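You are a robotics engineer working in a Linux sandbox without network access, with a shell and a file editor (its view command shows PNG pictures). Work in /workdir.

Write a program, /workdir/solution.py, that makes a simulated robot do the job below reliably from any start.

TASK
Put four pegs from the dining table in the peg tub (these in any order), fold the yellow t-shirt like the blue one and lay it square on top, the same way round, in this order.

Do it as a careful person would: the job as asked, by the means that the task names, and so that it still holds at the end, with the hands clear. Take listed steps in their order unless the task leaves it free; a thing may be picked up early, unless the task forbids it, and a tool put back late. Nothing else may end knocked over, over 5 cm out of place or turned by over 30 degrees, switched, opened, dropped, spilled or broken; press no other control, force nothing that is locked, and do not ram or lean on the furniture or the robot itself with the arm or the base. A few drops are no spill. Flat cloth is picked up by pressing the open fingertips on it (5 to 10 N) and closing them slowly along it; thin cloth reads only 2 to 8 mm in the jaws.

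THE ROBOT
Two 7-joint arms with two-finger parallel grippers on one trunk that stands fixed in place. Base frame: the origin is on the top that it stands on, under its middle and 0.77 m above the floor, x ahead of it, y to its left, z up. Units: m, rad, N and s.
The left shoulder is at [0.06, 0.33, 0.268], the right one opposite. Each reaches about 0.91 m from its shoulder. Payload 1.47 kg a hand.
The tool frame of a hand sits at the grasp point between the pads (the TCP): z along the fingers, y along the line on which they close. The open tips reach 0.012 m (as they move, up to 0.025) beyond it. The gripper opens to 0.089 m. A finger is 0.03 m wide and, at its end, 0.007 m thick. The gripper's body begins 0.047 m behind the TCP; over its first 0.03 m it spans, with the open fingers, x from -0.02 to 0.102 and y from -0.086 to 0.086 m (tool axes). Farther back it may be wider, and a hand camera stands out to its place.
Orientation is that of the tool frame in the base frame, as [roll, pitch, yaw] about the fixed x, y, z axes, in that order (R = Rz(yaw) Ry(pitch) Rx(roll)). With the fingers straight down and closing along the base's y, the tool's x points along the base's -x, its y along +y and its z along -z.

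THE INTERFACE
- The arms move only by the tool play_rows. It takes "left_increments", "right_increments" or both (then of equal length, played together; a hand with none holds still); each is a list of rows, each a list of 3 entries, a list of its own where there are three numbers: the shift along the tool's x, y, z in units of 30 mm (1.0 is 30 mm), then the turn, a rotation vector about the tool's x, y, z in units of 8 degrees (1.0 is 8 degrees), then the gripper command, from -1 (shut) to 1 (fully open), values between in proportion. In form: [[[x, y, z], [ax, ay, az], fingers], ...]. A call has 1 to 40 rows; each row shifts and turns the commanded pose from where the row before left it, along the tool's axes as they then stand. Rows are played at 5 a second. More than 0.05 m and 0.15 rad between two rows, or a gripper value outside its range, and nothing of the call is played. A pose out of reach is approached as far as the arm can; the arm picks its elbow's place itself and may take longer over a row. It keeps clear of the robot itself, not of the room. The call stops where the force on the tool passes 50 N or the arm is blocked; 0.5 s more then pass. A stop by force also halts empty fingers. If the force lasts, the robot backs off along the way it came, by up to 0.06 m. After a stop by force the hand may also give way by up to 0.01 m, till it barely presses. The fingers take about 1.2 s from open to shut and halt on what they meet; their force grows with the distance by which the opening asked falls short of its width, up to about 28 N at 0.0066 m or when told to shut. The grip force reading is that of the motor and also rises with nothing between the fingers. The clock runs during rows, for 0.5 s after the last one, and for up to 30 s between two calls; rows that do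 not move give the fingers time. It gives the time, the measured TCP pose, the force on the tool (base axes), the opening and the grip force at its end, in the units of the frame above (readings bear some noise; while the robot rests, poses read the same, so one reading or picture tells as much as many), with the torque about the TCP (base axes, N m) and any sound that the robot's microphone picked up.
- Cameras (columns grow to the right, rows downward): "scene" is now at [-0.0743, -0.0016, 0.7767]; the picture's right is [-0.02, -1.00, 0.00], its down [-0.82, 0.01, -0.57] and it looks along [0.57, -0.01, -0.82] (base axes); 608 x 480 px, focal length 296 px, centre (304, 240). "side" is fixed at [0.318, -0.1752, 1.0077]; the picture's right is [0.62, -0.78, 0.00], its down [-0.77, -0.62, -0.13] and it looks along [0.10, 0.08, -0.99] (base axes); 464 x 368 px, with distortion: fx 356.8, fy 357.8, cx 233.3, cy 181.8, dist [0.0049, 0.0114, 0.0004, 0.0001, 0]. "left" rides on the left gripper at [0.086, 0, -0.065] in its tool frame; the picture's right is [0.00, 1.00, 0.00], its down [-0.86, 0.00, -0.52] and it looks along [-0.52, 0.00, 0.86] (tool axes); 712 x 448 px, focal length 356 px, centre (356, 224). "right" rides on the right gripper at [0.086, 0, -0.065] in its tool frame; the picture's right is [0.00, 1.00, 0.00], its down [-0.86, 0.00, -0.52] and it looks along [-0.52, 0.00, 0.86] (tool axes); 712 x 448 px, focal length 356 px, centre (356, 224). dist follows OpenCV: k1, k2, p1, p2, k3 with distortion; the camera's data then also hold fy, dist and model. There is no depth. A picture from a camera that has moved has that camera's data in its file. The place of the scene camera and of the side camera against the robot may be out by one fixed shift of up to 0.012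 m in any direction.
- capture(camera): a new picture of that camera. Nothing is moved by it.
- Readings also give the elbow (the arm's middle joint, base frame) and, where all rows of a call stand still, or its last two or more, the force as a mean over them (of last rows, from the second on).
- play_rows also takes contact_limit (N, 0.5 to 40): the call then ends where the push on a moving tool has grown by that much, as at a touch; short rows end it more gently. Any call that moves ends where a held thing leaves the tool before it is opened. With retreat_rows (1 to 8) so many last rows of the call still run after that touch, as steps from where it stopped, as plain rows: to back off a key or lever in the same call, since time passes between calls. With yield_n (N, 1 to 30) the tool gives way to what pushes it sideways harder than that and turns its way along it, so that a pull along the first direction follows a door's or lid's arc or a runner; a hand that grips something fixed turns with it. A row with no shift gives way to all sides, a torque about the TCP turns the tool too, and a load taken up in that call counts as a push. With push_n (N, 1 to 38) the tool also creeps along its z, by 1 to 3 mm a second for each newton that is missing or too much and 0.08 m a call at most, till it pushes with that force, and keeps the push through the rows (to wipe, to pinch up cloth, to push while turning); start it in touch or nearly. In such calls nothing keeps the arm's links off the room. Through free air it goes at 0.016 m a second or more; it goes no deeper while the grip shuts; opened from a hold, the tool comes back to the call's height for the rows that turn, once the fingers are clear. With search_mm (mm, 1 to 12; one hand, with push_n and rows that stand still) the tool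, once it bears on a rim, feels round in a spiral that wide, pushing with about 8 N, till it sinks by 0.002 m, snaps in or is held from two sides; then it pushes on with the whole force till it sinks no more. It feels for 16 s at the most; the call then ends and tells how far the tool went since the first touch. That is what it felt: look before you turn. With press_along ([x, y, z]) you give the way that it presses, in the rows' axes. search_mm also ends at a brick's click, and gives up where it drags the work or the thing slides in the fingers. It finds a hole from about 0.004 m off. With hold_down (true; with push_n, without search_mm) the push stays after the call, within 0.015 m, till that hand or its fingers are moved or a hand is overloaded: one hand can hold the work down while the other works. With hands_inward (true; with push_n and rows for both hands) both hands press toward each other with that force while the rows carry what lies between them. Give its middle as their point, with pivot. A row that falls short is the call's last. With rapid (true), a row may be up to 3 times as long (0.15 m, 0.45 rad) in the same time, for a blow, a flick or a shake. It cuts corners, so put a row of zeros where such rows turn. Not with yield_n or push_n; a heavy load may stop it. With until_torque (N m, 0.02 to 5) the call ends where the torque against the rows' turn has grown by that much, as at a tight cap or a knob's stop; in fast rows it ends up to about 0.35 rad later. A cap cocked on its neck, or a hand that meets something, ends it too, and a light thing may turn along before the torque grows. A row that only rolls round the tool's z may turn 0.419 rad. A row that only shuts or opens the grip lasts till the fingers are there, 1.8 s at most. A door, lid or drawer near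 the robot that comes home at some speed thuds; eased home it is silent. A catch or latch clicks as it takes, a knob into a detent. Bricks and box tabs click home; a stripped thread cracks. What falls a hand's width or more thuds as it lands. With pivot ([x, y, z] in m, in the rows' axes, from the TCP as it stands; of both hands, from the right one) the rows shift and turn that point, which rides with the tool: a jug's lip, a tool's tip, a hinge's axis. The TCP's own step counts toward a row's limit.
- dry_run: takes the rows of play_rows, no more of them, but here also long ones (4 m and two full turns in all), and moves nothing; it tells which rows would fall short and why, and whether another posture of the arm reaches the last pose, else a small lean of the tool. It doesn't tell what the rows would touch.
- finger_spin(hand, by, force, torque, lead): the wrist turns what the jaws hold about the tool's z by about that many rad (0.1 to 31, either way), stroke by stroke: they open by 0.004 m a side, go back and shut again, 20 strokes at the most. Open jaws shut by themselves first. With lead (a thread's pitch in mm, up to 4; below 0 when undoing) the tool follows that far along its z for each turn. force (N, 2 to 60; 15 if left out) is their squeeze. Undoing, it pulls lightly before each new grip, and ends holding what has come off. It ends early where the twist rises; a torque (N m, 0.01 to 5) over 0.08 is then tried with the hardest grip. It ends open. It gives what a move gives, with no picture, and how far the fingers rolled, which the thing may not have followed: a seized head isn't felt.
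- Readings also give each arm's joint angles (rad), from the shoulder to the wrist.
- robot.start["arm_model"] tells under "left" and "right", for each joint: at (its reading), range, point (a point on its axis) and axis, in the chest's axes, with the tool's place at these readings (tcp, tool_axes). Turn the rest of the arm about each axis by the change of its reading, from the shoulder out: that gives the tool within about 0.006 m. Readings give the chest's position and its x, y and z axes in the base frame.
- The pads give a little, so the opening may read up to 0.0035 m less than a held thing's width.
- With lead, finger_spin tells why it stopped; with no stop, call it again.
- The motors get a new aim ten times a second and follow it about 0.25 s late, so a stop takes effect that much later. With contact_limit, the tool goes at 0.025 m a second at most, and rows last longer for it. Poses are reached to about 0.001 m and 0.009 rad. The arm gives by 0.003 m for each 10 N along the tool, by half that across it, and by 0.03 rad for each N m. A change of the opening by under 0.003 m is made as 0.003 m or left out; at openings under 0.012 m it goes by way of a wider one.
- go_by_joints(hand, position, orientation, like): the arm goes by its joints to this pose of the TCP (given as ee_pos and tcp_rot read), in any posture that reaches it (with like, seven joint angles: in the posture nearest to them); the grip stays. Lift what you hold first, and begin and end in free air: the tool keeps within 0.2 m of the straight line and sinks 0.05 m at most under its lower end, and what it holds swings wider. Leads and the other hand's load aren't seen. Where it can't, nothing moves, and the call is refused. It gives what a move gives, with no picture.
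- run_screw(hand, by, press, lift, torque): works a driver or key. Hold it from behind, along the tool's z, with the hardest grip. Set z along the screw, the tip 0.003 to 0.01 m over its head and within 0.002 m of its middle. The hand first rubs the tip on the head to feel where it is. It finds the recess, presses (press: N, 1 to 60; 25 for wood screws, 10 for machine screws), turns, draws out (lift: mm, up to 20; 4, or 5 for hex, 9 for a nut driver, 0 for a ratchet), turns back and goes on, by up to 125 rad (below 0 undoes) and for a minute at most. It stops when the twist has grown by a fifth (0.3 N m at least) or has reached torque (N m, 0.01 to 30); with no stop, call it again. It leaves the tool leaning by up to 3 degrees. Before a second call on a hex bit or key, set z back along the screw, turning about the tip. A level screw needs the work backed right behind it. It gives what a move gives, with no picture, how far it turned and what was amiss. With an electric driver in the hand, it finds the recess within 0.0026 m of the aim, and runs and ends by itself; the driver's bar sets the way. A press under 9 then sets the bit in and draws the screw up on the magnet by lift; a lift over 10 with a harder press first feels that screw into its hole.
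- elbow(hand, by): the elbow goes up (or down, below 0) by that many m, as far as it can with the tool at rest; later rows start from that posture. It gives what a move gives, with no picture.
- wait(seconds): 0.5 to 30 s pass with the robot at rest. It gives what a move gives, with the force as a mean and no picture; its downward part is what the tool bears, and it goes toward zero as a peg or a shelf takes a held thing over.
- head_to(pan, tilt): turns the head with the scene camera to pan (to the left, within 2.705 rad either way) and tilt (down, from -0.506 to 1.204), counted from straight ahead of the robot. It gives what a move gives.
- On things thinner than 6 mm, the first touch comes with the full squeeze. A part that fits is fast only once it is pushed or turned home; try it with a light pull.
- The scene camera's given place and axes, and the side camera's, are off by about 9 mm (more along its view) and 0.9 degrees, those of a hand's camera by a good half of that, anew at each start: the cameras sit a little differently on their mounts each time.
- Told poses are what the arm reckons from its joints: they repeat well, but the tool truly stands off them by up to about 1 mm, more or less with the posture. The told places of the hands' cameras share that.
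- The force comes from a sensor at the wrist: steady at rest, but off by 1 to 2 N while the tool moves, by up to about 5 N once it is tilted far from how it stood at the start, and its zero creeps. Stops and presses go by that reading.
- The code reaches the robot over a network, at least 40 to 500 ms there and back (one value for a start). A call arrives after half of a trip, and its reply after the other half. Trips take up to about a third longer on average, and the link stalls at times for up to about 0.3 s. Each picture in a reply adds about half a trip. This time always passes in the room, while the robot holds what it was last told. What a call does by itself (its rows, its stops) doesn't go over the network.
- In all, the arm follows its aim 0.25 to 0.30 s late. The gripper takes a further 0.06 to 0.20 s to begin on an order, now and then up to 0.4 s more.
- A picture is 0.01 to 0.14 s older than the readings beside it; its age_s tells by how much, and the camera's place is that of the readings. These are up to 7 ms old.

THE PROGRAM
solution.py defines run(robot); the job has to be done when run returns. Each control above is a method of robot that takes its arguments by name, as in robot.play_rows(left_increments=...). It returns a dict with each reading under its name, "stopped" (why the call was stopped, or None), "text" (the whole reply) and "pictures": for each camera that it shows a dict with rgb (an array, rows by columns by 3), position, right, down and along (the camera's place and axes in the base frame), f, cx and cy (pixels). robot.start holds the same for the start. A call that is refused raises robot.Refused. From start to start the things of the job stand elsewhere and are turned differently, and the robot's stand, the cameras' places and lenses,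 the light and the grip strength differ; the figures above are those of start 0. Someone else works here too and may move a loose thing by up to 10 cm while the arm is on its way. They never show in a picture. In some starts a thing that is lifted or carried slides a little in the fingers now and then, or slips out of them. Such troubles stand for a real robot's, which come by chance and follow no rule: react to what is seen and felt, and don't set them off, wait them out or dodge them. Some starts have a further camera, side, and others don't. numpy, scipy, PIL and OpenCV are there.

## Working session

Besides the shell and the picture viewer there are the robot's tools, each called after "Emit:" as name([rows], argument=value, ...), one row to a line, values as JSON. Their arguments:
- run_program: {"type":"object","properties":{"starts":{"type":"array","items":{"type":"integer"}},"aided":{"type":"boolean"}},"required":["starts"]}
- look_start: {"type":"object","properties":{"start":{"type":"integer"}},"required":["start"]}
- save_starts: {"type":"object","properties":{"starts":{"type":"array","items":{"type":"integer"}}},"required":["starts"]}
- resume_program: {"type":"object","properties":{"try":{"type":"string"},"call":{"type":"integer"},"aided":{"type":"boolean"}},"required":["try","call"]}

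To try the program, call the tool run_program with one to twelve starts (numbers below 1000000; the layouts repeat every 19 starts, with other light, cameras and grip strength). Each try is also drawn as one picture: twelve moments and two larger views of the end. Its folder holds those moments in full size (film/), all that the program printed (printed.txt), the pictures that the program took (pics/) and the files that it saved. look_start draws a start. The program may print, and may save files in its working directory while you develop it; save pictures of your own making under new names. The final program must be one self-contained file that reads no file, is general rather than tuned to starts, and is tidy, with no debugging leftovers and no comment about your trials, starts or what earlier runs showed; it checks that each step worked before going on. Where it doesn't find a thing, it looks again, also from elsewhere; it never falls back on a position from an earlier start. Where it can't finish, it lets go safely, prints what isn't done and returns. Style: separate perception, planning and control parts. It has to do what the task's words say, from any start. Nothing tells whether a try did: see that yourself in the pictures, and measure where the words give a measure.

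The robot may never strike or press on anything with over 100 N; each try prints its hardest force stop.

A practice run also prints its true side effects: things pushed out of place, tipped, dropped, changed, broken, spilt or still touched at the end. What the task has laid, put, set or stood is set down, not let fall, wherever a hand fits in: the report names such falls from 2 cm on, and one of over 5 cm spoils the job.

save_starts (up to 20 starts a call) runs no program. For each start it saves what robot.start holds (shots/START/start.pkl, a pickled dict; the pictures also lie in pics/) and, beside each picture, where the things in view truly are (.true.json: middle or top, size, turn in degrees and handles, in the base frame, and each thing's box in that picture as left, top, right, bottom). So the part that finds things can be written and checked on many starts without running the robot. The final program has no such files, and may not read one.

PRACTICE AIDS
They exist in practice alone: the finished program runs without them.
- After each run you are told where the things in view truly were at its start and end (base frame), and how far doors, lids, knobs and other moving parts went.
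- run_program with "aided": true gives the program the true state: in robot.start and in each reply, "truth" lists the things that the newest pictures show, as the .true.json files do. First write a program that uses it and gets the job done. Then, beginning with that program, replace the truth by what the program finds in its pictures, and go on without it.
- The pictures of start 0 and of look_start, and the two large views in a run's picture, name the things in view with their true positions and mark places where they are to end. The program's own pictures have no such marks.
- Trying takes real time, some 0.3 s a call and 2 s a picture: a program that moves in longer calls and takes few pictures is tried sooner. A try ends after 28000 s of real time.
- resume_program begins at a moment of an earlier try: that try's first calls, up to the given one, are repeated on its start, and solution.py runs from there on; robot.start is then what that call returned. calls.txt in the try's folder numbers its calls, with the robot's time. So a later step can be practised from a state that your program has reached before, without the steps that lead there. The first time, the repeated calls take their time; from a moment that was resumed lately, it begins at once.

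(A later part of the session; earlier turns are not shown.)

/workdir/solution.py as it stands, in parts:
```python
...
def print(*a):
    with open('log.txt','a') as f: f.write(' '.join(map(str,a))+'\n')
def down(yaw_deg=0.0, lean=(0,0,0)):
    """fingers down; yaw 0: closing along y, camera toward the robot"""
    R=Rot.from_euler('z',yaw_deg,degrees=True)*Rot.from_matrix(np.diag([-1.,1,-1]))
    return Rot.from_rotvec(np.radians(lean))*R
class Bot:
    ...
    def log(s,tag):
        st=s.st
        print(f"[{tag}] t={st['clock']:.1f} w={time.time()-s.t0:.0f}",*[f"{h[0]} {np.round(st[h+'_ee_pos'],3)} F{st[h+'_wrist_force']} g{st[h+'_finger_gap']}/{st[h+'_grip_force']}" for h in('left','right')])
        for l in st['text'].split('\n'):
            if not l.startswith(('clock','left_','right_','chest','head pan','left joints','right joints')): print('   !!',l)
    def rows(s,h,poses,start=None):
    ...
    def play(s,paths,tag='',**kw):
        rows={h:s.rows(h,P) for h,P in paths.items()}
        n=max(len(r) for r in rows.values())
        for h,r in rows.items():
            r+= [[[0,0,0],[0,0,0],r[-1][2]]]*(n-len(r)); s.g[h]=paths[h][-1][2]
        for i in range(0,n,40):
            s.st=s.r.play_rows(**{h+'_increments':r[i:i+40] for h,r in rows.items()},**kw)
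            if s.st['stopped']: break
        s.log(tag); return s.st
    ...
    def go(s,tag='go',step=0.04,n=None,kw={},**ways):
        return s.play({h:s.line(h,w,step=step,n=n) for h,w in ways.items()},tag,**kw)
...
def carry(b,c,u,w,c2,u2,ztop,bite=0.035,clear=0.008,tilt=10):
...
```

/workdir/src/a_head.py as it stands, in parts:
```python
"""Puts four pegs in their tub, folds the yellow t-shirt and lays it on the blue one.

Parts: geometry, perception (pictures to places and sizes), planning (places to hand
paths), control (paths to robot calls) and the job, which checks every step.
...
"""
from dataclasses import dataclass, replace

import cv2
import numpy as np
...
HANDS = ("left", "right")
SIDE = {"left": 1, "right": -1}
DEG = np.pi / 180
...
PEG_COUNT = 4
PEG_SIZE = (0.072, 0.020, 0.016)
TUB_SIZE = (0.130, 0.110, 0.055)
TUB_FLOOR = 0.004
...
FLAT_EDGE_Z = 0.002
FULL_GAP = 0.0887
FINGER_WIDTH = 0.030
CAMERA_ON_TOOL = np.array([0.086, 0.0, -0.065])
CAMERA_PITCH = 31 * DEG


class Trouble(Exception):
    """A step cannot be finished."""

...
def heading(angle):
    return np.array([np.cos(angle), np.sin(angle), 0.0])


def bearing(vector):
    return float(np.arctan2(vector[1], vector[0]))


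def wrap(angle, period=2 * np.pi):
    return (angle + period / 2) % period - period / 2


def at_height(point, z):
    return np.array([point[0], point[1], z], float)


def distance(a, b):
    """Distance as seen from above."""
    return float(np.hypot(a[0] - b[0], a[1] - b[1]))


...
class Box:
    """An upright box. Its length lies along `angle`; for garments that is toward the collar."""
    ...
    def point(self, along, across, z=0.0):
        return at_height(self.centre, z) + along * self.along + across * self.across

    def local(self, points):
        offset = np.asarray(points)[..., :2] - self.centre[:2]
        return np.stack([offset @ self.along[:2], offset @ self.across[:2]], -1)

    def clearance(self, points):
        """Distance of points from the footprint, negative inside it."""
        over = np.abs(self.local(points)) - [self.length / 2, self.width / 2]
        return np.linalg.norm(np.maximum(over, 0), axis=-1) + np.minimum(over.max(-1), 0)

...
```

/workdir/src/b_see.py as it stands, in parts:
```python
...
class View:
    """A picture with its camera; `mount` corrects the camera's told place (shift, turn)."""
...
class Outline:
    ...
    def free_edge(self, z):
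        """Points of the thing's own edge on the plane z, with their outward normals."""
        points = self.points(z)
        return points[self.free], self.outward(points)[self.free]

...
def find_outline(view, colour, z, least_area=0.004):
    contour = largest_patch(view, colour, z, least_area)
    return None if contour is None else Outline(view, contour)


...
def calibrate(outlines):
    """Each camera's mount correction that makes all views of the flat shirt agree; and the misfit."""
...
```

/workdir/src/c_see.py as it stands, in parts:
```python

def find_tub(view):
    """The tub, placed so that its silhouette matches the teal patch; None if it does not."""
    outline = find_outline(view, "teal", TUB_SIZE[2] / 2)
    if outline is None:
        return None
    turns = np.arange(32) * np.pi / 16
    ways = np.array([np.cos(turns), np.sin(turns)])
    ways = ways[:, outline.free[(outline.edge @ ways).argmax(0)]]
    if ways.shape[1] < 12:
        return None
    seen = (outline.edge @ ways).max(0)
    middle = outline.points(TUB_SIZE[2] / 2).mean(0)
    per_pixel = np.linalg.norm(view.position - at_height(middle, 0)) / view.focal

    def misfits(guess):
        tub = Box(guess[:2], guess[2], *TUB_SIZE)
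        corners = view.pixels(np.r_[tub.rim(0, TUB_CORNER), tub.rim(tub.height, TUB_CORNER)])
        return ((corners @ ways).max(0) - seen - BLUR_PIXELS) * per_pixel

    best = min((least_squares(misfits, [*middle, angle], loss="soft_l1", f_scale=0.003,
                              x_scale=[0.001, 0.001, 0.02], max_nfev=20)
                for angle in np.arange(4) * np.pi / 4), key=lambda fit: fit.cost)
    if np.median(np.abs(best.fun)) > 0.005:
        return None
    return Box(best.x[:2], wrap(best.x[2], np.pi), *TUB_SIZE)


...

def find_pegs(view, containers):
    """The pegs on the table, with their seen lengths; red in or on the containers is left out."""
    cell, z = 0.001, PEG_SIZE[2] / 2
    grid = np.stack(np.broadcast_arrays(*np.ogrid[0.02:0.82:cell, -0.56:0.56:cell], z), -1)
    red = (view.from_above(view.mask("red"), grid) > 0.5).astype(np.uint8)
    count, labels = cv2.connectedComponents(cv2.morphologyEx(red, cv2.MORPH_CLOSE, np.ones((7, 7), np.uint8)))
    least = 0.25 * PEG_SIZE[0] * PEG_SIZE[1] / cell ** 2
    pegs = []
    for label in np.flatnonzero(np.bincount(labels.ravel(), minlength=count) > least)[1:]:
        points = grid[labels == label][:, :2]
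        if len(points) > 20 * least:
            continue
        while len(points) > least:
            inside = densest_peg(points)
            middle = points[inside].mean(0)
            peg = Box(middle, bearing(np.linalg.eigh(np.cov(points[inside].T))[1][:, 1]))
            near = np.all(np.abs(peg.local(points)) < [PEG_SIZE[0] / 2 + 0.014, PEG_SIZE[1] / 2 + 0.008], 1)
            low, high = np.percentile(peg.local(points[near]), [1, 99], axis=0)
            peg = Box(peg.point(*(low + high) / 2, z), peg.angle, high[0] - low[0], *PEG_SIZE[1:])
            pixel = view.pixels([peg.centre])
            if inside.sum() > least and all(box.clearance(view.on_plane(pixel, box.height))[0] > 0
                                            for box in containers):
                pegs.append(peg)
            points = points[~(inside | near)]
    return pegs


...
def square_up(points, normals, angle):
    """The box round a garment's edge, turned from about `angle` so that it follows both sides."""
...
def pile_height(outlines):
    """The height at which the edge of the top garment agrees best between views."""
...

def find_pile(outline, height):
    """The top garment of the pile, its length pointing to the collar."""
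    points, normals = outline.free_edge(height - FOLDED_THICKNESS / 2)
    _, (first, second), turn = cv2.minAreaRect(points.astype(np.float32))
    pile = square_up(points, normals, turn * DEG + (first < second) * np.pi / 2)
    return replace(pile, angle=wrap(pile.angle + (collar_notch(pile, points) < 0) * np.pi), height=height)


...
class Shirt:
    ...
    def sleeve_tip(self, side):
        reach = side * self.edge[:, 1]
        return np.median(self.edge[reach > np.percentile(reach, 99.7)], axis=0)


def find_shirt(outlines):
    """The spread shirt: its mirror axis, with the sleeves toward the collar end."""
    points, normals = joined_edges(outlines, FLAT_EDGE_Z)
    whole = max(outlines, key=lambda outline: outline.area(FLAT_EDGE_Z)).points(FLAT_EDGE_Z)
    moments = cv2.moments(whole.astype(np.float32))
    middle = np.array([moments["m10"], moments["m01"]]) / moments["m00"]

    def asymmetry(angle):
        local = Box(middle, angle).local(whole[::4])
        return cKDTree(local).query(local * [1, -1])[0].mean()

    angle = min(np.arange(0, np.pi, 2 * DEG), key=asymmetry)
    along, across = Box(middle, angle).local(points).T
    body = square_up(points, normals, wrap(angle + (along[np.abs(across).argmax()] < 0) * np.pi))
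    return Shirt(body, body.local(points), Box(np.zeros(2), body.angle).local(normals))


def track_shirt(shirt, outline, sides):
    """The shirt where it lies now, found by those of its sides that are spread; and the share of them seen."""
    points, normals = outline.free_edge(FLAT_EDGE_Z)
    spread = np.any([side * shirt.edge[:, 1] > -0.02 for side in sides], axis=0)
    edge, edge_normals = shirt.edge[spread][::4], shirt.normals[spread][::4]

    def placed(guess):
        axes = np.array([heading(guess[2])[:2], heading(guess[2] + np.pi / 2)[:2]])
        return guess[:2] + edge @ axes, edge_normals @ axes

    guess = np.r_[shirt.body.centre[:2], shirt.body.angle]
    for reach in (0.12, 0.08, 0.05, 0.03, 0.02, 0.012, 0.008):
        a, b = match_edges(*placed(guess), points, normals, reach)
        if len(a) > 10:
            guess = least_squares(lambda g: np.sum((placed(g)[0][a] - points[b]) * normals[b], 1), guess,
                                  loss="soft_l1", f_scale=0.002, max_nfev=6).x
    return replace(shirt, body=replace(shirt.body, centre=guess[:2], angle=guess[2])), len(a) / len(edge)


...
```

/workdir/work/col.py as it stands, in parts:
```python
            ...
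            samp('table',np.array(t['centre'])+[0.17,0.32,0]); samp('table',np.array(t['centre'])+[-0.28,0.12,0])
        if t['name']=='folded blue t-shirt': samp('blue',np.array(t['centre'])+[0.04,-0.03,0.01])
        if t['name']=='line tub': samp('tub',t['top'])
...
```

```bash
cd /workdir && cat > src/d_plan.py <<'E'


# ---------------------------------------------------------------- planning

TRAVEL_Z = 0.14
PEG_CARRY_Z = 0.09
PEG_GRASP_Z = 0.004
PEG_GAP = 0.040
FINGER_CLEAR = 0.004
HEM_BITE = 0.024
SLEEVE_BITE = 0.032
SHOULDER_BITE = 0.036
PACKET_BITE = 0.035
FOLD_ALLOWANCE = {"hem": 0.006, "sleeve": 0.012}
LEAST_HEM_X = 0.27


def finger_reach(gap):
    """How far the fingertips stand beyond the TCP at this opening."""
    return 0.055 * np.sqrt(1 - ((gap - 0.0178) / 0.11) ** 2) - 0.030


def upright(camera, lean=0 * X):
    """Fingers down, the hand's camera toward the bearing `camera`, its top leaning by the vector `lean`."""
    return Rotation.from_rotvec(np.cross(Z, lean)) * Rotation.from_euler("xz", [np.pi, camera])


@dataclass
class Pose:
    """The point between the fingertips, the hand's turn and the opening asked for."""
    tip: np.ndarray
    rotation: Rotation
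    gap: float = FULL_GAP

    @property
    def tcp(self):
        return self.tip - finger_reach(self.gap) * self.rotation.apply(Z)

    def shifted(self, by, **changes):
        return replace(self, tip=self.tip + by, **changes)

    def at(self, z, **changes):
        return replace(self, tip=at_height(self.tip, z), **changes)

    def toward(self, goal, share):
        turn = (goal.rotation * self.rotation.inv()).as_rotvec()
        return Pose(self.tip + share * (goal.tip - self.tip), Rotation.from_rotvec(share * turn) * self.rotation,
                    self.gap + share * (goal.gap - self.gap))

    def hull(self):
        """Points on the outside of the fingers and of the gripper's body."""
        fingers = [(x, side * (self.gap / 2 + thickness), -up)
                   for up, thickness in ((0, 0.007), (0.025, 0.013), (0.05, 0.02))
                   for x in (-FINGER_WIDTH / 2, 0, FINGER_WIDTH / 2) for side in (1, -1)]
        body = [(x, y, -0.047 - finger_reach(self.gap))
                for x in (-0.02, 0.04, 0.102) for y in (-0.08, -0.04, 0, 0.04, 0.08)]
        return self.tip + self.rotation.apply(fingers + body)

    def room(self, obstacles):
        """The least distance from the hand to any of the boxes."""
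        points = self.hull()
        return min(np.maximum(box.clearance(points), points[:, 2] - box.height).min() for box in obstacles)


def shares(count):
    return np.arange(1, count + 1) / count


def viewpoint(camera, facing=0.0, pitch=CAMERA_PITCH):
    """The pose that puts a hand's camera at a place; by default it looks straight down."""
    rotation = upright(facing, -pitch * heading(facing))
    return Pose(np.asarray(camera) + rotation.apply(finger_reach(FULL_GAP) * Z - CAMERA_ON_TOOL), rotation)


def calibration_views(centre):
    centre = at_height(centre, 0)
    return [viewpoint(centre + 0.36 * Z - 0.13 * Y, -90 * DEG, 10 * DEG), viewpoint(centre + 0.46 * Z),
            viewpoint(centre + 0.36 * Z + 0.13 * Y, 90 * DEG, 10 * DEG)]


def search_views(hand):
    """Views over the far and the near part of one half of the table."""
    return [viewpoint((0.48, 0.22 * SIDE[hand], 0.46)), viewpoint((0.45, 0.20 * SIDE[hand], 0.42), pitch=0.0)]


def parking(hand):
    return Pose(np.array([0.32, 0.52 * SIDE[hand], 0.28]), upright(0.0))


def hand_for(point):
    return "left" if point[1] > 0 else "right"


def other(hand):
    return HANDS[hand == "left"]


def wrist_turn(hand, pose):
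    """The bearing of the wrist from the arm's base, and the hand's turn against it."""
    azimuth = bearing(pose.tip - WRIST_LENGTH * pose.rotation.apply(Z) - ARM_BASE[hand])
    return azimuth, wrap(bearing(pose.rotation.apply(X)) - azimuth)


def posture(hand, pose):
    """Joint angles near which the arm reaches the pose with its elbow up."""
    azimuth, turn = wrist_turn(hand, pose)
    return [-SIDE[hand] * azimuth, -0.3, 0.0, 2.1, 0.0, 1.2, SIDE[hand] * turn]


def reaching(hand, tip, axis, gap):
    """The two poses at `tip` that close square to `axis`, leaning as far as the arm's reach needs."""
    outward = at_height(tip - ARM_BASE[hand], 0)
    span = np.linalg.norm(outward)
    lean = outward / span * (np.clip(span, *UPRIGHT_REACH) - span) / WRIST_LENGTH
    poses = [Pose(np.asarray(tip), upright(axis + turn, lean), gap) for turn in (0, np.pi)]
    poses = [pose.shifted((tip[2] - pose.hull()[:, 2].min()) * Z) for pose in poses]
    return sorted(poses, key=lambda pose: abs(wrist_turn(hand, pose)[1]))


def peg_grasps(hand, peg, obstacles):
    """Grasps across the peg, the best first."""
    options = [(pose, abs(offset) / 4 + (PEG_GAP - gap) / 4 + 0.004 * abs(wrist_turn(hand, pose)[1]))
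               for offset in (0, 0.014, -0.014) for gap in (PEG_GAP, PEG_GAP - 0.01)
               for pose in reaching(hand, peg.point(offset, 0, PEG_GRASP_Z), peg.angle, gap)]
    options.sort(key=lambda option: option[1] - 2 * min(option[0].room(obstacles), 0.008))
    return [pose for pose, _ in options if abs(wrist_turn(hand, pose)[1]) < 150 * DEG]


def peg_place(hand, tub, number, overhang):
    """Pegs go in pairs side by side, each pair across the one below; `overhang` is the peg's offset in the jaws."""
    layer, slot = divmod(number, 2)
    axis = tub.angle + (layer + 1) * np.pi / 2
    spot = at_height(tub.centre, TUB_FLOOR + PEG_GRASP_Z) + (slot - 0.5) * 0.034 * heading(axis + np.pi / 2)
    pose = reaching(hand, spot, axis, 0.0)[0]
    return pose.shifted(-overhang * at_height(pose.rotation.apply(X), 0))


def turning_path(hand, start, goal):
    """Waypoints from start to goal that turn the wrist the way round that its joint allows."""
    (azimuth, turn), (goal_azimuth, goal_turn) = wrist_turn(hand, start), wrist_turn(hand, goal)
    halfway = (azimuth + turn + goal_azimuth + goal_turn) / 2
    return [min(reaching(hand, (start.tip + goal.tip) / 2, halfway, start.gap),
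                key=lambda pose: abs(wrap(bearing(pose.rotation.apply(X)) - halfway))), goal]


@dataclass
class Pinch:
    """A pinch at a cloth's edge: one finger rests on the cloth, the other sweeps the edge up to it."""
    edge: np.ndarray
    outward: np.ndarray
    bite: float
    camera: float
    lean: np.ndarray

    @property
    def hold(self):
        return self.edge - self.bite * self.outward

    @property
    def pose(self):
        gap = self.bite + FINGER_CLEAR
        return Pose(self.hold + gap / 2 * self.outward, upright(self.camera, self.lean), gap)


def arc(start, end, rise, count):
    """Poses over a half ellipse, `rise` times as high as a half circle."""
    radius = distance(start.tip, end.tip) / 2
    return [replace(start.toward(end, share),
                    tip=at_height(start.toward(end, (1 - np.cos(np.pi * share)) / 2).tip,
                                  start.toward(end, share).tip[2] + rise * radius * np.sin(np.pi * share)))
            for share in shares(count)]


def release_stroke(end, onward, length, gap):
    """Opens a little and strokes on, so that the pinched edge is laid flat."""
    opened = end.shifted(0.001 * Z, gap=gap)
    return [opened, opened] + [opened.shifted(share * (length * onward + 0.005 * Z)) for share in shares(6)]


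@dataclass
class Fold:
    """By hand: where to pinch, the path while holding and the path that lets go."""
    pinches: dict
    carry: dict
    release: dict


def side_fold(shirt, side, line):
    """Folds hem corner and sleeve of one side inward over a line `line` from the shirt's middle."""
    body, outward = shirt.body, side * shirt.body.across
    hand = hand_for(outward)
    along, across = shirt.sleeve_tip(side)
    corners = {
        hand: (body.point(along + 0.008, across - side * 0.003, 0.004), SLEEVE_BITE, "sleeve", 5 * DEG),
        other(hand): (body.point(0.022 - body.length / 2, side * (body.width / 2 + 0.002), 0.004),
                      HEM_BITE, "hem", 30 * DEG),
    }
    fold = Fold({}, {}, {})
    for hand, (edge, bite, part, tilt) in corners.items():
        pinch = fold.pinches[hand] = Pinch(edge, outward, bite, body.angle, 3 * DEG * outward)
        span = 2 * (side * body.local(pinch.hold)[1] - line) - 0.006 - FOLD_ALLOWANCE[part]
        end = Pose(at_height(pinch.hold - span * outward, 0.016), upright(body.angle, -tilt * outward), 0.0)
        fold.carry[hand] = arc(Pose(at_height(pinch.hold, 0.002), upright(body.angle), 0.0), end, 0.85, 14)
        fold.release[hand] = release_stroke(end, -outward, 0.04, 0.014)
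    return fold


def half_fold(strip):
    """Draws the strip far enough from the robot, then lays its shoulders over on to its hem."""
    draw = max(LEAST_HEM_X - strip.point(-strip.length / 2, 0)[0], 0.0) * strip.along
    fold = Fold({}, {}, {})
    for side in (1, -1):
        hand, splay = hand_for(side * strip.across), side * 8 * DEG * strip.across
        across, camera = side * min(strip.width / 2 - 0.012, 0.076), strip.angle + side * np.pi / 2
        pinch = fold.pinches[hand] = Pinch(strip.point(strip.length / 2 - 0.007, across, 0.010), strip.along,
                                           SHOULDER_BITE, camera, splay + 6 * DEG * strip.along)
        held = Pose(at_height(pinch.hold, 0.006), upright(camera, splay), 0.0)
        end = Pose(strip.point(SHOULDER_BITE - 0.012 - strip.length / 2, across, 0.022) + draw,
                   upright(camera, splay - 20 * DEG * strip.along), 0.0)
        steps = int(np.ceil(np.linalg.norm(draw) / 0.015))
        fold.carry[hand] = ([held.shifted(share * draw) for share in shares(steps)]
                            + arc(held.shifted(draw), end, 0.75, 20))
        fold.release[hand] = release_stroke(end, -strip.along, 0.054, 0.02)
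    return fold


def free_spot(near, radius, obstacles):
    """The place nearest to `near` round which a circle of this radius is free, or most nearly so."""
    spots = at_height(near, 0) + np.array([(x, y, 0) for x in np.arange(-0.06, 0.061, 0.01)
                                           for y in np.arange(-0.12, 0.121, 0.01)])
    room = np.min([box.clearance(spots) for box in obstacles], axis=0)
    return spots[np.argmax(np.minimum(room, radius) - 0.1 * np.linalg.norm(spots - at_height(near, 0), axis=1))]


def side_pinches(packet):
    """Pinches at the middle of both long sides of the folded shirt, whose collar points away from the robot."""
    return {hand_for(side * packet.across):
            Pinch(packet.point(0, side * (packet.width / 2 + 0.004), packet.height), side * packet.across,
                  PACKET_BITE + 0.004, packet.angle, side * 10 * DEG * packet.across) for side in (1, -1)}


def carried(pose, start, goal):
    """Where a pose ends that rides along with a box from start to goal."""
    return Pose(goal.point(*start.local(pose.tip), pose.tip[2]),
                Rotation.from_rotvec(wrap(goal.angle - start.angle) * Z) * pose.rotation, pose.gap)
E
cat > src/e_control.py <<'E'


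# ---------------------------------------------------------------- control

class Arms:
    """Turns poses and paths into robot calls; a move that fails raises Trouble."""

    def __init__(self, robot):
        self.robot = robot
        self.state = robot.start
        self.asked = {hand: FULL_GAP if self.gap(hand) > 0.03 else 0.0 for hand in HANDS}

    def gap(self, hand):
        return self.state[f"{hand}_finger_gap"]

    def holds(self, hand):
        return self.asked[hand] == 0 and self.gap(hand) > 0.0008

    def pose(self, hand):
        rotation = Rotation.from_euler("xyz", self.state[f"{hand}_tcp_rot"])
        tip = self.state[f"{hand}_ee_pos"] + finger_reach(self.asked[hand]) * rotation.apply(Z)
        return Pose(tip, rotation, self.asked[hand])

    def rows(self, hand, path):
        rows = []
        for before, after in zip([self.pose(hand)] + path, path):
            back = before.rotation.inv()
            rows.append([(back.apply(after.tcp - before.tcp) / 0.03).tolist(),
                         ((back * after.rotation).as_rotvec() / (8 * DEG)).tolist(),
                         float(np.clip(2 * after.gap / FULL_GAP - 1, -1, 1))])
        return rows

    def stepped(self, paths, step):
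        """The paths with poses put in between, so that no row of any hand is longer than `step`."""
        stepped = {hand: [self.pose(hand)] for hand in paths}
        for goals in zip(*paths.values()):
            legs = [(stepped[hand][-1], goal) for hand, goal in zip(paths, goals)]
            count = max(max(np.linalg.norm(goal.tip - start.tip) / step,
                            (goal.rotation * start.rotation.inv()).magnitude() / 0.14) for start, goal in legs)
            for hand, (start, goal) in zip(paths, legs):
                stepped[hand] += [start.toward(goal, share) for share in shares(int(count) + 1)]
        return {hand: path[1:] for hand, path in stepped.items()}

    def play(self, paths, step=0.035, **options):
        """Plays paths of equal length together and tells why they stopped early, if they did."""
        paths = self.stepped(paths, step)
        rows = {f"{hand}_increments": self.rows(hand, path) for hand, path in paths.items()}
        for first in range(0, max(map(len, rows.values())), 40):
            self.state = self.robot.play_rows(**{name: part[first:first + 40] for name, part in rows.items()},
                                              **options)
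            if self.state["stopped"]:
                break
        self.asked.update({hand: path[-1].gap for hand, path in paths.items()})
        return self.state["stopped"]

    def follow(self, paths, step=0.035, **options):
        stopped = self.play(paths, step, **options)
        if stopped:
            raise Trouble(stopped)
        for hand, path in paths.items():
            if distance(self.pose(hand).tip, path[-1].tip) > 0.02:
                raise Trouble(f"the {hand} hand fell short")

    def move(self, goals, step=0.035, **options):
        self.follow({hand: [goal] for hand, goal in goals.items()}, step, **options)

    def lower(self, goals, limit):
        """Moves to the goals or to a touch on the way; tells whether it touched."""
        return bool(self.play({hand: [goal] for hand, goal in goals.items()}, 0.005, contact_limit=limit))

    def rise(self, hands, z=TRAVEL_Z):
        low = {hand: self.pose(hand).at(z) for hand in hands if self.pose(hand).tip[2] < z - 0.01}
        if low:
            self.play({hand: [goal] for hand, goal in low.items()})

    def travel(self, hand, goal):
        """Takes an empty hand through the air to a pose, with the elbow up."""
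        self.rise([hand])
        here = self.pose(hand)
        if abs(here.gap - goal.gap) > 0.003:
            self.move({hand: replace(here, gap=goal.gap)})
        if np.linalg.norm(here.tip - goal.tip) < 0.01 and (here.rotation * goal.rotation.inv()).magnitude() < 0.05:
            return
        try:
            self.state = self.robot.go_by_joints(hand=hand, position=goal.tcp.tolist(), like=posture(hand, goal),
                                                 orientation=goal.rotation.as_euler("xyz").tolist())
        except self.robot.Refused as refusal:
            raise Trouble(str(refusal)) from None
        if self.state["stopped"]:
            raise Trouble(self.state["stopped"])

    def park(self, hands=HANDS):
        self.rise(hands)
        for hand in hands:
            self.travel(hand, parking(hand))

    def approach(self, goals):
        """Brings hands to their goals from above."""
        self.park([hand for hand in HANDS if hand not in goals or len(goals) > 1])
        for hand, goal in goals.items():
            self.travel(hand, goal.at(TRAVEL_Z))
        self.follow({hand: [goal.shifted(0.04 * Z), goal.shifted(0.006 * Z)] for hand, goal in goals.items()})

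    def press(self, hands, force, rows=4):
        self.follow({hand: [self.pose(hand)] * rows for hand in hands}, push_n=force)

    def pinch(self, pinches, force=6):
        """Presses the open fingertips on the cloth and closes them along it, the inner finger at rest."""
        self.approach({hand: pinch.pose for hand, pinch in pinches.items()})
        self.press(pinches, force)
        count = max(int(self.asked[hand] / 0.008) for hand in pinches)
        paths = {}
        for hand, pinch in pinches.items():
            opened = self.pose(hand)
            shut = opened.shifted(-opened.gap / 2 * pinch.outward, gap=0.0)
            paths[hand] = [opened.toward(shut, share) for share in shares(count)] + [shut] * 2
        self.follow(paths, push_n=force)
        if not all(map(self.holds, pinches)):
            raise Trouble("a pinch missed the cloth")

    def let_go(self):
        """Sets down what the hands hold, opens them a little and lifts them clear."""
        holding = [hand for hand in HANDS if self.holds(hand)]
        if holding:
            self.lower({hand: self.pose(hand).at(min(self.pose(hand).tip[2], 0.008)) for hand in holding}, 4)
        shut = [hand for hand in HANDS if self.asked[hand] == 0]
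        if shut:
            self.play({hand: [replace(self.pose(hand), gap=max(self.gap(hand) + 0.01, 0.025))] * 3 for hand in shut})
        self.rise(HANDS)
E
cat > src/f_job.py <<'E'


# ---------------------------------------------------------------- the job

class Job:
    """The steps of the job, each checked by eye and tried again where that can help."""

    def __init__(self, robot):
        self.robot = robot
        self.arms = Arms(robot)
        self.mounts = {}
        self.shirt = self.tub = self.pile = None
        self.stowed = 0

    def retry(self, step, *arguments, tries=3):
        for left in reversed(range(tries)):
            try:
                return step(*arguments)
            except Trouble:
                if not left:
                    raise
                self.arms.let_go()

    # ------------------------------------------------------------ looking

    def picture(self, camera):
        return View(camera, self.robot.capture(camera=camera)["pictures"][camera], self.mounts.get(camera))

    def look_from(self, hand, pose):
        self.arms.park([other(hand)])
        self.arms.travel(hand, pose)
        return self.picture(hand)

    def look_down_on(self, point, height=0.44):
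        camera = at_height(point, height)
        camera[0] = max(camera[0] - 0.02, 0.33)
        return self.look_from("left" if point[1] > -0.1 else "right", viewpoint(camera))

    def sweep(self, hands=HANDS):
        """Views of the table, one after the other for as long as they are asked for."""
        for hand in hands:
            for pose in search_views(hand):
                yield self.look_from(hand, pose)

    def locate(self, colour, z, name, first_views=()):
        """Roughly where the largest thing of a colour is."""
        for view in chain(first_views, self.sweep()):
            outline = find_outline(view, colour, z)
            if outline is not None:
                points = outline.points(z)
                return (points.min(0) + points.max(0)) / 2
        raise Trouble(f"the {name} was not found")

    def outline(self, view, colour, z, name):
        outline = find_outline(view, colour, z)
        if outline is None:
            raise Trouble(f"the {name} is not in view")
        return outline

    def survey(self):
        """Calibrates the hand cameras on the spread shirt, and measures it, the pile and the tub."""
        self.arms.park()
        scene = [self.picture("scene")]
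        centre = self.locate("yellow", FLAT_EDGE_Z, "yellow t-shirt", scene)
        views = [self.look_from(hand, pose) for hand in HANDS for pose in calibration_views(centre)]
        outlines = [self.outline(view, "yellow", FLAT_EDGE_Z, "yellow t-shirt") for view in views]
        self.mounts, misfit = calibrate(outlines)
        if misfit > 0.002:
            raise Trouble("the views of the yellow t-shirt disagree")
        self.shirt = find_shirt(outlines)
        above = self.look_down_on(self.locate("blue", 0.03, "blue t-shirt", scene))
        blue = [self.outline(above, "blue", 0.03, "blue t-shirt")]
        blue += filter(None, (find_outline(view, "blue", 0.03) for view in views + scene))
        self.pile = find_pile(blue[0], pile_height(blue))
        self.look_for_tub(self.locate("teal", TUB_SIZE[2] / 2, "peg tub", scene))

    def look_for_tub(self, near):
        for view in chain((self.look_down_on(near, height) for height in (0.42, 0.5)), self.sweep(HANDS[::-1])):
            tub = find_tub(view)
            if tub is not None:
                self.tub = tub
                return
        raise Trouble("the peg tub was not found")

    def obstacles(self):
        return [self.tub, self.pile, MAST]

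    # ------------------------------------------------------------ pegs

    def pegs_in(self, view):
        self.tub = find_tub(view) or self.tub
        return find_pegs(view, [self.tub, self.pile])

    def loose_pegs(self):
        """The pegs outside the tub; the far half of the table is searched while any is missing."""
        pegs = []
        near = hand_for(self.tub.centre)
        for hand in (near, other(near)):
            for view in self.sweep([hand]):
                pegs += self.pegs_in(view)
            pegs.sort(key=lambda peg: abs(peg.length - PEG_SIZE[0]))
            pegs = [peg for i, peg in enumerate(pegs)
                    if all(better.clearance(peg.centre) > 0.008 for better in pegs[:i])]
            if len(pegs) + self.stowed >= PEG_COUNT:
                break
        return pegs

    def hover_over_peg(self, hand, peg):
        """Follows the peg from above until it lies under the fingers; gives it and its grasp."""
        others = []
        for _ in range(5):
            grasp = peg_grasps(hand, peg, self.obstacles() + others)[0]
            self.arms.travel(hand, grasp.at(TRAVEL_Z))
            self.arms.move({hand: grasp.at(PEG_CARRY_Z)})
            seen = sorted(self.pegs_in(self.picture(hand)), key=lambda found: distance(found.centre, peg.centre))
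            if not seen:
                break
            peg, *others = seen
            aim = peg_grasps(hand, peg, self.obstacles() + others)[0]
            turn = (aim.rotation * grasp.rotation.inv()).magnitude()
            if distance(aim.tip, grasp.tip) < 0.02 and turn < 20 * DEG:
                return peg, aim
        raise Trouble("a peg is no longer where it was")

    def pick_peg(self, hand, peg):
        """Lifts the peg and tells how far its middle lies from the jaws' along the hand's x."""
        peg, grasp = self.hover_over_peg(hand, peg)
        self.arms.follow({hand: [grasp.at(PEG_CARRY_Z - 0.02), grasp.at(TUB_SIZE[2] + 0.005)]})
        if self.arms.lower({hand: grasp}, 5) and self.arms.pose(hand).tip[2] > grasp.tip[2] + 0.006:
            raise Trouble("the fingers met something above a peg")
        self.arms.move({hand: replace(self.arms.pose(hand), gap=0.0)})
        self.arms.move({hand: self.arms.pose(hand).at(PEG_CARRY_Z)}, 0.02)
        if self.arms.gap(hand) < 0.008:
            raise Trouble("the fingers missed a peg")
        return (peg.centre - grasp.tip) @ at_height(grasp.rotation.apply(X), 0)

    def place_peg(self, hand, overhang):
        for _ in range(4):
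            place = peg_place(hand, self.tub, self.stowed, overhang)
            self.arms.follow({hand: turning_path(hand, self.arms.pose(hand), place.at(PEG_CARRY_Z))}, 0.025)
            expected, seen = self.tub, find_tub(self.picture(hand))
            if seen is None:
                self.arms.move({hand: place.at(0.25)}, 0.025)
                seen = find_tub(self.picture(hand))
            if seen is None:
                raise Trouble("the peg tub is no longer where it was")
            self.tub = replace(seen, angle=expected.angle + wrap(seen.angle - expected.angle, np.pi))
            if distance(seen.centre, expected.centre) < 0.015:
                break
        place = peg_place(hand, self.tub, self.stowed, overhang)
        self.arms.move({hand: place.at(self.tub.height + 0.015)}, 0.02)
        self.arms.lower({hand: place.shifted(-0.004 * Z)}, 3)
        inside = self.arms.pose(hand).tip[2] < self.tub.height - 0.008
        if not inside and self.arms.holds(hand):
            self.arms.rise([hand], PEG_CARRY_Z)
            raise Trouble("a peg met the tub's rim")
        self.arms.move({hand: self.arms.pose(hand).shifted(0.001 * Z, gap=self.arms.gap(hand) + 0.009)})
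        self.arms.rise([hand])
        self.stowed += 1

    def stow_pegs(self):
        for _ in range(PEG_COUNT + 3):
            pegs = self.loose_pegs()
            if not pegs:
                return
            self.stowed = max(PEG_COUNT - len(pegs), 0)
            hand = hand_for(self.tub.centre)
            self.arms.park([other(hand)])
            try:
                for peg in pegs:
                    self.retry(self.place_peg, hand, self.pick_peg(hand, peg), tries=1)
            except Trouble:
                self.arms.let_go()
        raise Trouble("a peg is still on the table")

    # ------------------------------------------------------------ the shirt

    def shirt_outline(self, near):
        return self.outline(self.look_down_on(near, 0.46), "yellow", FLAT_EDGE_Z, "yellow t-shirt")

    def lay_over(self, fold):
        self.arms.pinch(fold.pinches)
        self.arms.follow(fold.carry, 0.045)
        self.arms.follow(fold.release)
        self.arms.rise(HANDS)

    def fold_side(self, side, spread):
        self.shirt, _ = track_shirt(self.shirt, self.shirt_outline(self.shirt.body.centre), spread)
        self.lay_over(side_fold(self.shirt, side, self.pile.width / 2 + 0.003))

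    def measure(self, near, z):
        outline = self.shirt_outline(near.centre)
        return square_up(*outline.free_edge(z), near.angle)

    def fold_shirt(self):
        self.retry(self.fold_side, 1, (1, -1))
        self.retry(self.fold_side, -1, (-1,))
        self.strip = self.measure(self.shirt.body, 0.004)

    def fold_half(self):
        self.strip = self.measure(self.strip, 0.004)
        self.lay_over(half_fold(self.strip))
        self.packet = self.measure(replace(self.strip, angle=self.strip.angle + np.pi), 0.012)

    def turn_round(self):
        packet = self.packet
        spot = free_spot((0.42, packet.centre[1]), 0.17, self.obstacles())
        turn = (self.pile.angle - packet.angle) % (2 * np.pi)
        start = Pose(at_height(packet.centre, 0.014), upright(packet.angle + np.pi / 2))
        self.arms.approach({"left": start})
        self.arms.press(["left"], 4, 6)
        here = self.arms.pose("left")
        there = replace(here, tip=at_height(spot, here.tip[2]))
        path = [there] + [replace(there, rotation=Rotation.from_rotvec(share * turn * Z) * there.rotation)
                          for share in shares(26)]
        self.arms.follow({"left": path}, 0.01, push_n=4)
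        self.arms.rise(["left"])
        self.packet = self.measure(replace(packet, centre=spot, angle=self.pile.angle), 0.012)

    def stack(self):
        packet = replace(self.packet, height=0.014)
        self.pile = find_pile(self.outline(self.look_down_on(self.pile.centre), "blue", 0.03, "blue t-shirt"),
                              self.pile.height)
        pinches = side_pinches(packet)
        self.arms.pinch(pinches, 7)
        held = {hand: self.arms.pose(hand) for hand in HANDS}
        goals = {hand: carried(pose, packet, self.pile) for hand, pose in held.items()}
        top = self.pile.height
        self.arms.follow({hand: [held[hand].at(top + 0.07), goals[hand].at(top + 0.07)] for hand in HANDS}, 0.02)
        self.arms.move({hand: goals[hand].at(top + 0.03) for hand in HANDS}, 0.012)
        self.arms.lower({hand: goals[hand].at(top + 0.002) for hand in HANDS}, 4)
        self.arms.follow({hand: [self.arms.pose(hand).shifted(share * (0.02 * pinch.outward + 0.003 * Z),
                                                              gap=share * 0.04) for share in shares(5)]
                          for hand, pinch in pinches.items()})
        self.arms.rise(HANDS, top + 0.12)
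        self.packet = self.measure(self.pile, top + 0.012)


STEPS = [(Job.survey, "looking the table over"), (Job.stow_pegs, "putting the pegs in the tub"),
         (Job.fold_shirt, "folding the yellow t-shirt"), (Job.fold_half, ""), (Job.turn_round, ""),
         (Job.stack, "laying it on the blue one")]


def run(robot):
    job = Job(robot)
    for number, (step, _) in enumerate(STEPS):
        try:
            step(job)
        except (Trouble, robot.Refused) as trouble:
            print(f"Not done: {', '.join(name for _, name in STEPS[number:])} ({trouble}).")
            job.arms.let_go()
            break
    job.arms.park()
E
python3 - <<'E'
s=open('/workdir/src/a_head.py').read()
s=s.replace("from dataclasses import dataclass, replace\n","from dataclasses import dataclass, replace\nfrom itertools import chain\n")
s=s.replace("CAMERA_PITCH = 31 * DEG\n","""CAMERA_PITCH = 31 * DEG
ARM_BASE = {hand: np.array([0.06, 0.33 * SIDE[hand], 0.0]) for hand in HANDS}
WRIST_LENGTH = 0.28
UPRIGHT_REACH = (0.225, 0.69)
""")
s=s.rstrip('\n')+"\n\n\nMAST = Box(np.zeros(2), 0.0, 0.11, 0.11, 0.8)\n"
open('/workdir/src/a_head.py','w').write(s)
E
cat > work/z_dev.py <<'E'


# ================= development hooks (not part of the final file)
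import time as _time, pickle as _pickle, base64 as _b64, traceback as _tb, sys as _sys
np.set_printoptions(precision=4, suppress=True, linewidth=200)
_T0 = _time.time(); _N = [0]; _JOB = [None]
def log(*a):
    with open('log.txt', 'a') as f: f.write(' '.join(map(str, a)).replace('np.float64','').replace('array','') + '\n')
def _fmt(x):
    if isinstance(x, Box): return f"Box({x.centre[0]:.4f},{x.centre[1]:.4f} a{np.degrees(x.angle):.1f} L{x.length:.4f} W{x.width:.4f} H{x.height:.3f})"
    if isinstance(x, Shirt): return 'Shirt'+_fmt(x.body)
    if isinstance(x, (list, tuple)): return '['+', '.join(map(_fmt, x))+']'
    if isinstance(x, (Pose, View, Outline, Fold, Job, Arms, dict)): return type(x).__name__
    if isinstance(x, float): return f'{x:.4f}'
    return str(x)[:120]
class _Spy:
    def __init__(s, robot): s._r = robot; s.start = robot.start; s.Refused = robot.Refused; s.truth = robot.start.get('truth')
    def __getattr__(s, name):
        fn = getattr(s._r, name)
        def call(**kw):
            _N[0] += 1
            who = []
            f = _sys._getframe(1)
            while f and len(who) < 3:
                if f.f_code.co_name not in ('wrapped', 'play', 'follow', 'move', '<genexpr>', '<listcomp>'): who.append(f.f_code.co_name)
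                f = f.f_back
            try: st = fn(**kw)
            except Exception as e:
                log(f'#{_N[0]} {name} REFUSED', e); raise
            if name == 'capture':
                s.truth = st.get('truth') or s.truth
                log(f'#{_N[0]} capture {kw["camera"]}', '<'.join(who))
                for t in st.get('truth') or []:
                    if 'yellow' in t['name'] and 'picture' in who and 'pegs' not in ' '.join(who) and 'peg' not in ' '.join(who):
                        s.yellow = t
            elif name != 'dry_run':
                hs = [h for h in HANDS if h + '_increments' in kw or kw.get('hand') == h]
                log(f"#{_N[0]} {'<'.join(who)} t={st['clock']:.0f} w={_time.time()-_T0:.0f}", *[f"{h[0]}{np.round(st[h+'_ee_pos'],3)} F{np.round(st[h+'_wrist_force'],0)} g{st[h+'_finger_gap']}/{st[h+'_grip_force']} J3,7={st[h+'_joint angles'][2]:.1f},{st[h+'_joint angles'][6]:.1f}" for h in hs])
                for l in st['text'].split('\n'):
                    if l.strip() and not l.startswith(('clock', 'left_', 'right_', 'chest', 'head pan', 'left joints', 'right joints')): log('   !!', l[:250])
            return st
        return call
def _trace(fn, name):
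    def wrapped(*a, **k):
        try: r = fn(*a, **k)
        except Trouble as e:
            log('  TROUBLE in', name, e); raise
        if name in ('measure', 'track_shirt', 'find_tub', 'find_pile', 'find_shirt', 'find_pegs', 'loose_pegs') or (r is not None and name in _MORE): log('  =', name, _fmt(r))
        if name in ('measure', 'track_shirt'):
            t = getattr(_JOB[0].robot, 'yellow', None)
            if t: log('    truth', {k: v for k, v in t.items() if k not in ('name', 'box', 'corners')})
        return r
    return wrapped
_MORE = ('faults',)
for _n in ('track_shirt', 'find_tub', 'find_pile', 'find_shirt', 'find_pegs'): globals()[_n] = _trace(globals()[_n], _n)
for _n, _f in list(vars(Job).items()):
    if callable(_f) and not _n.startswith('_') and _n not in ('sweep',): setattr(Job, _n, _trace(_f, _n))
def _dump(job, name):
    def plain(x):
        if isinstance(x, (Box, Shirt)): return ('@' + type(x).__name__, {k: plain(v) for k, v in vars(x).items()})
        return x
    _pickle.dump({k: plain(v) for k, v in vars(job).items() if k not in ('robot', 'arms')}, open(f'state_{name}.pkl', 'wb'))
def _load(job, text):
    def rich(x):
        if isinstance(x, tuple) and x and isinstance(x[0], str) and x[0].startswith('@'): return globals()[x[0][1:]](**{k: rich(v) for k, v in x[1].items()})
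        return x
    for k, v in _pickle.loads(_b64.b64decode(text)).items(): setattr(job, k, rich(v))
_init = Job.__init__
def _job_init(self, robot):
    _init(self, robot); _JOB[0] = self
    if _STATE: _load(self, _STATE)
Job.__init__ = _job_init
def _staged(step):
    def wrapped(job):
        log(f'=== STAGE {step.__name__} after call {_N[0]}'); _dump(job, step.__name__)
        try: return step(job)
        except Trouble as e: log('FAILED', e); raise
        except Exception: log(_tb.format_exc()); raise
    return wrapped
_run = run
def run(robot):
    key = np.r_[robot.start['left_ee_pos'], robot.start['right_ee_pos']]
    if _VARIANTS:
        s = min(_KEYS, key=lambda k: np.linalg.norm(np.array(_KEYS[k]) - key))
        log('start', s, 'variant', _VARIANTS.get(s)); exec(_VARIANTS.get(s, ''), globals())
    names = [s[0].__name__ for s in STEPS]
    STEPS[:] = [(_staged(s[0]), s[1]) for s in STEPS[names.index(_FROM or names[0]):names.index(_TO or names[-1]) + 1] if s[0].__name__ not in _SKIP]
    _run(_Spy(robot))
    _dump(_JOB[0], 'end'); log('END', _N[0])
E
cat > work/build.py <<'E'
"""build.py [final] [from=stage run=dir] [to=stage] [skip=a,b] [var=file] [extra=file]"""
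import sys,glob,base64,pickle
o=dict(a.split('=',1) if '=' in a else (a,1) for a in sys.argv[1:])
src=''.join(open(f).read() for f in sorted(glob.glob('/workdir/src/*.py')))
if 'final' not in o:
    state=''
    if 'run' in o: state=base64.b64encode(open(glob.glob(f"/workdir/runs/{o['run']}*/state_{o.get('state',o['from'])}.pkl")[0],'rb').read()).decode()
    keys={};var={}
    if 'var' in o:
        var=eval(open(o['var']).read())
        for s in var:
            st=pickle.load(open(f'/workdir/shots/{s}/start.pkl','rb')); keys[s]=list(st['left_ee_pos'])+list(st['right_ee_pos'])
    if 'extra' in o: src+='\n'+open(o['extra']).read()
    src+=f"\n_STATE={state!r}\n_FROM={o.get('from')!r}\n_TO={o.get('to')!r}\n_SKIP={o.get('skip','').split(',')!r}\n_KEYS={keys!r}\n_VARIANTS={var!r}\n"+open('/workdir/work/z_dev.py').read()
open('/workdir/solution.py','w').write(src); compile(src,'solution.py','exec'); print(len(src.split('\n')),'lines')
E
python3 work/build.py to=stow_pegs && python3 -c "
import solution as s, numpy as np
print(s.upright(0).as_matrix().round(2), s.upright(np.pi/2).apply([1,0,0]))
v=s.viewpoint((0.4,0,0.46)); print(v.tcp, v.rotation.apply([-0.52,0,0.86]))
print(s.peg_grasps('right',s.Box(np.array([0.132,-0.168,0.008]),0.3,0.072,0.02,0.016),[s.MAST])[0])
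"
```

```text
1145 lines
[[ 1.  0.  0.]
 [ 0. -1. -0.]
 [ 0.  0. -1.]] [0. 1. 0.]
[ 0.3598 -0.      0.36  ] [-0.0028 -0.     -1.005 ]
Pose(tip=array([ 0.132 , -0.168 ,  0.0091]), rotation=Rotation.from_matrix(array([[ 0.9515,  0.3   , -0.0689],
                            [ 0.2868, -0.9454, -0.155 ],
                            [-0.1116,  0.1277, -0.9855]])), gap=0.04)
```

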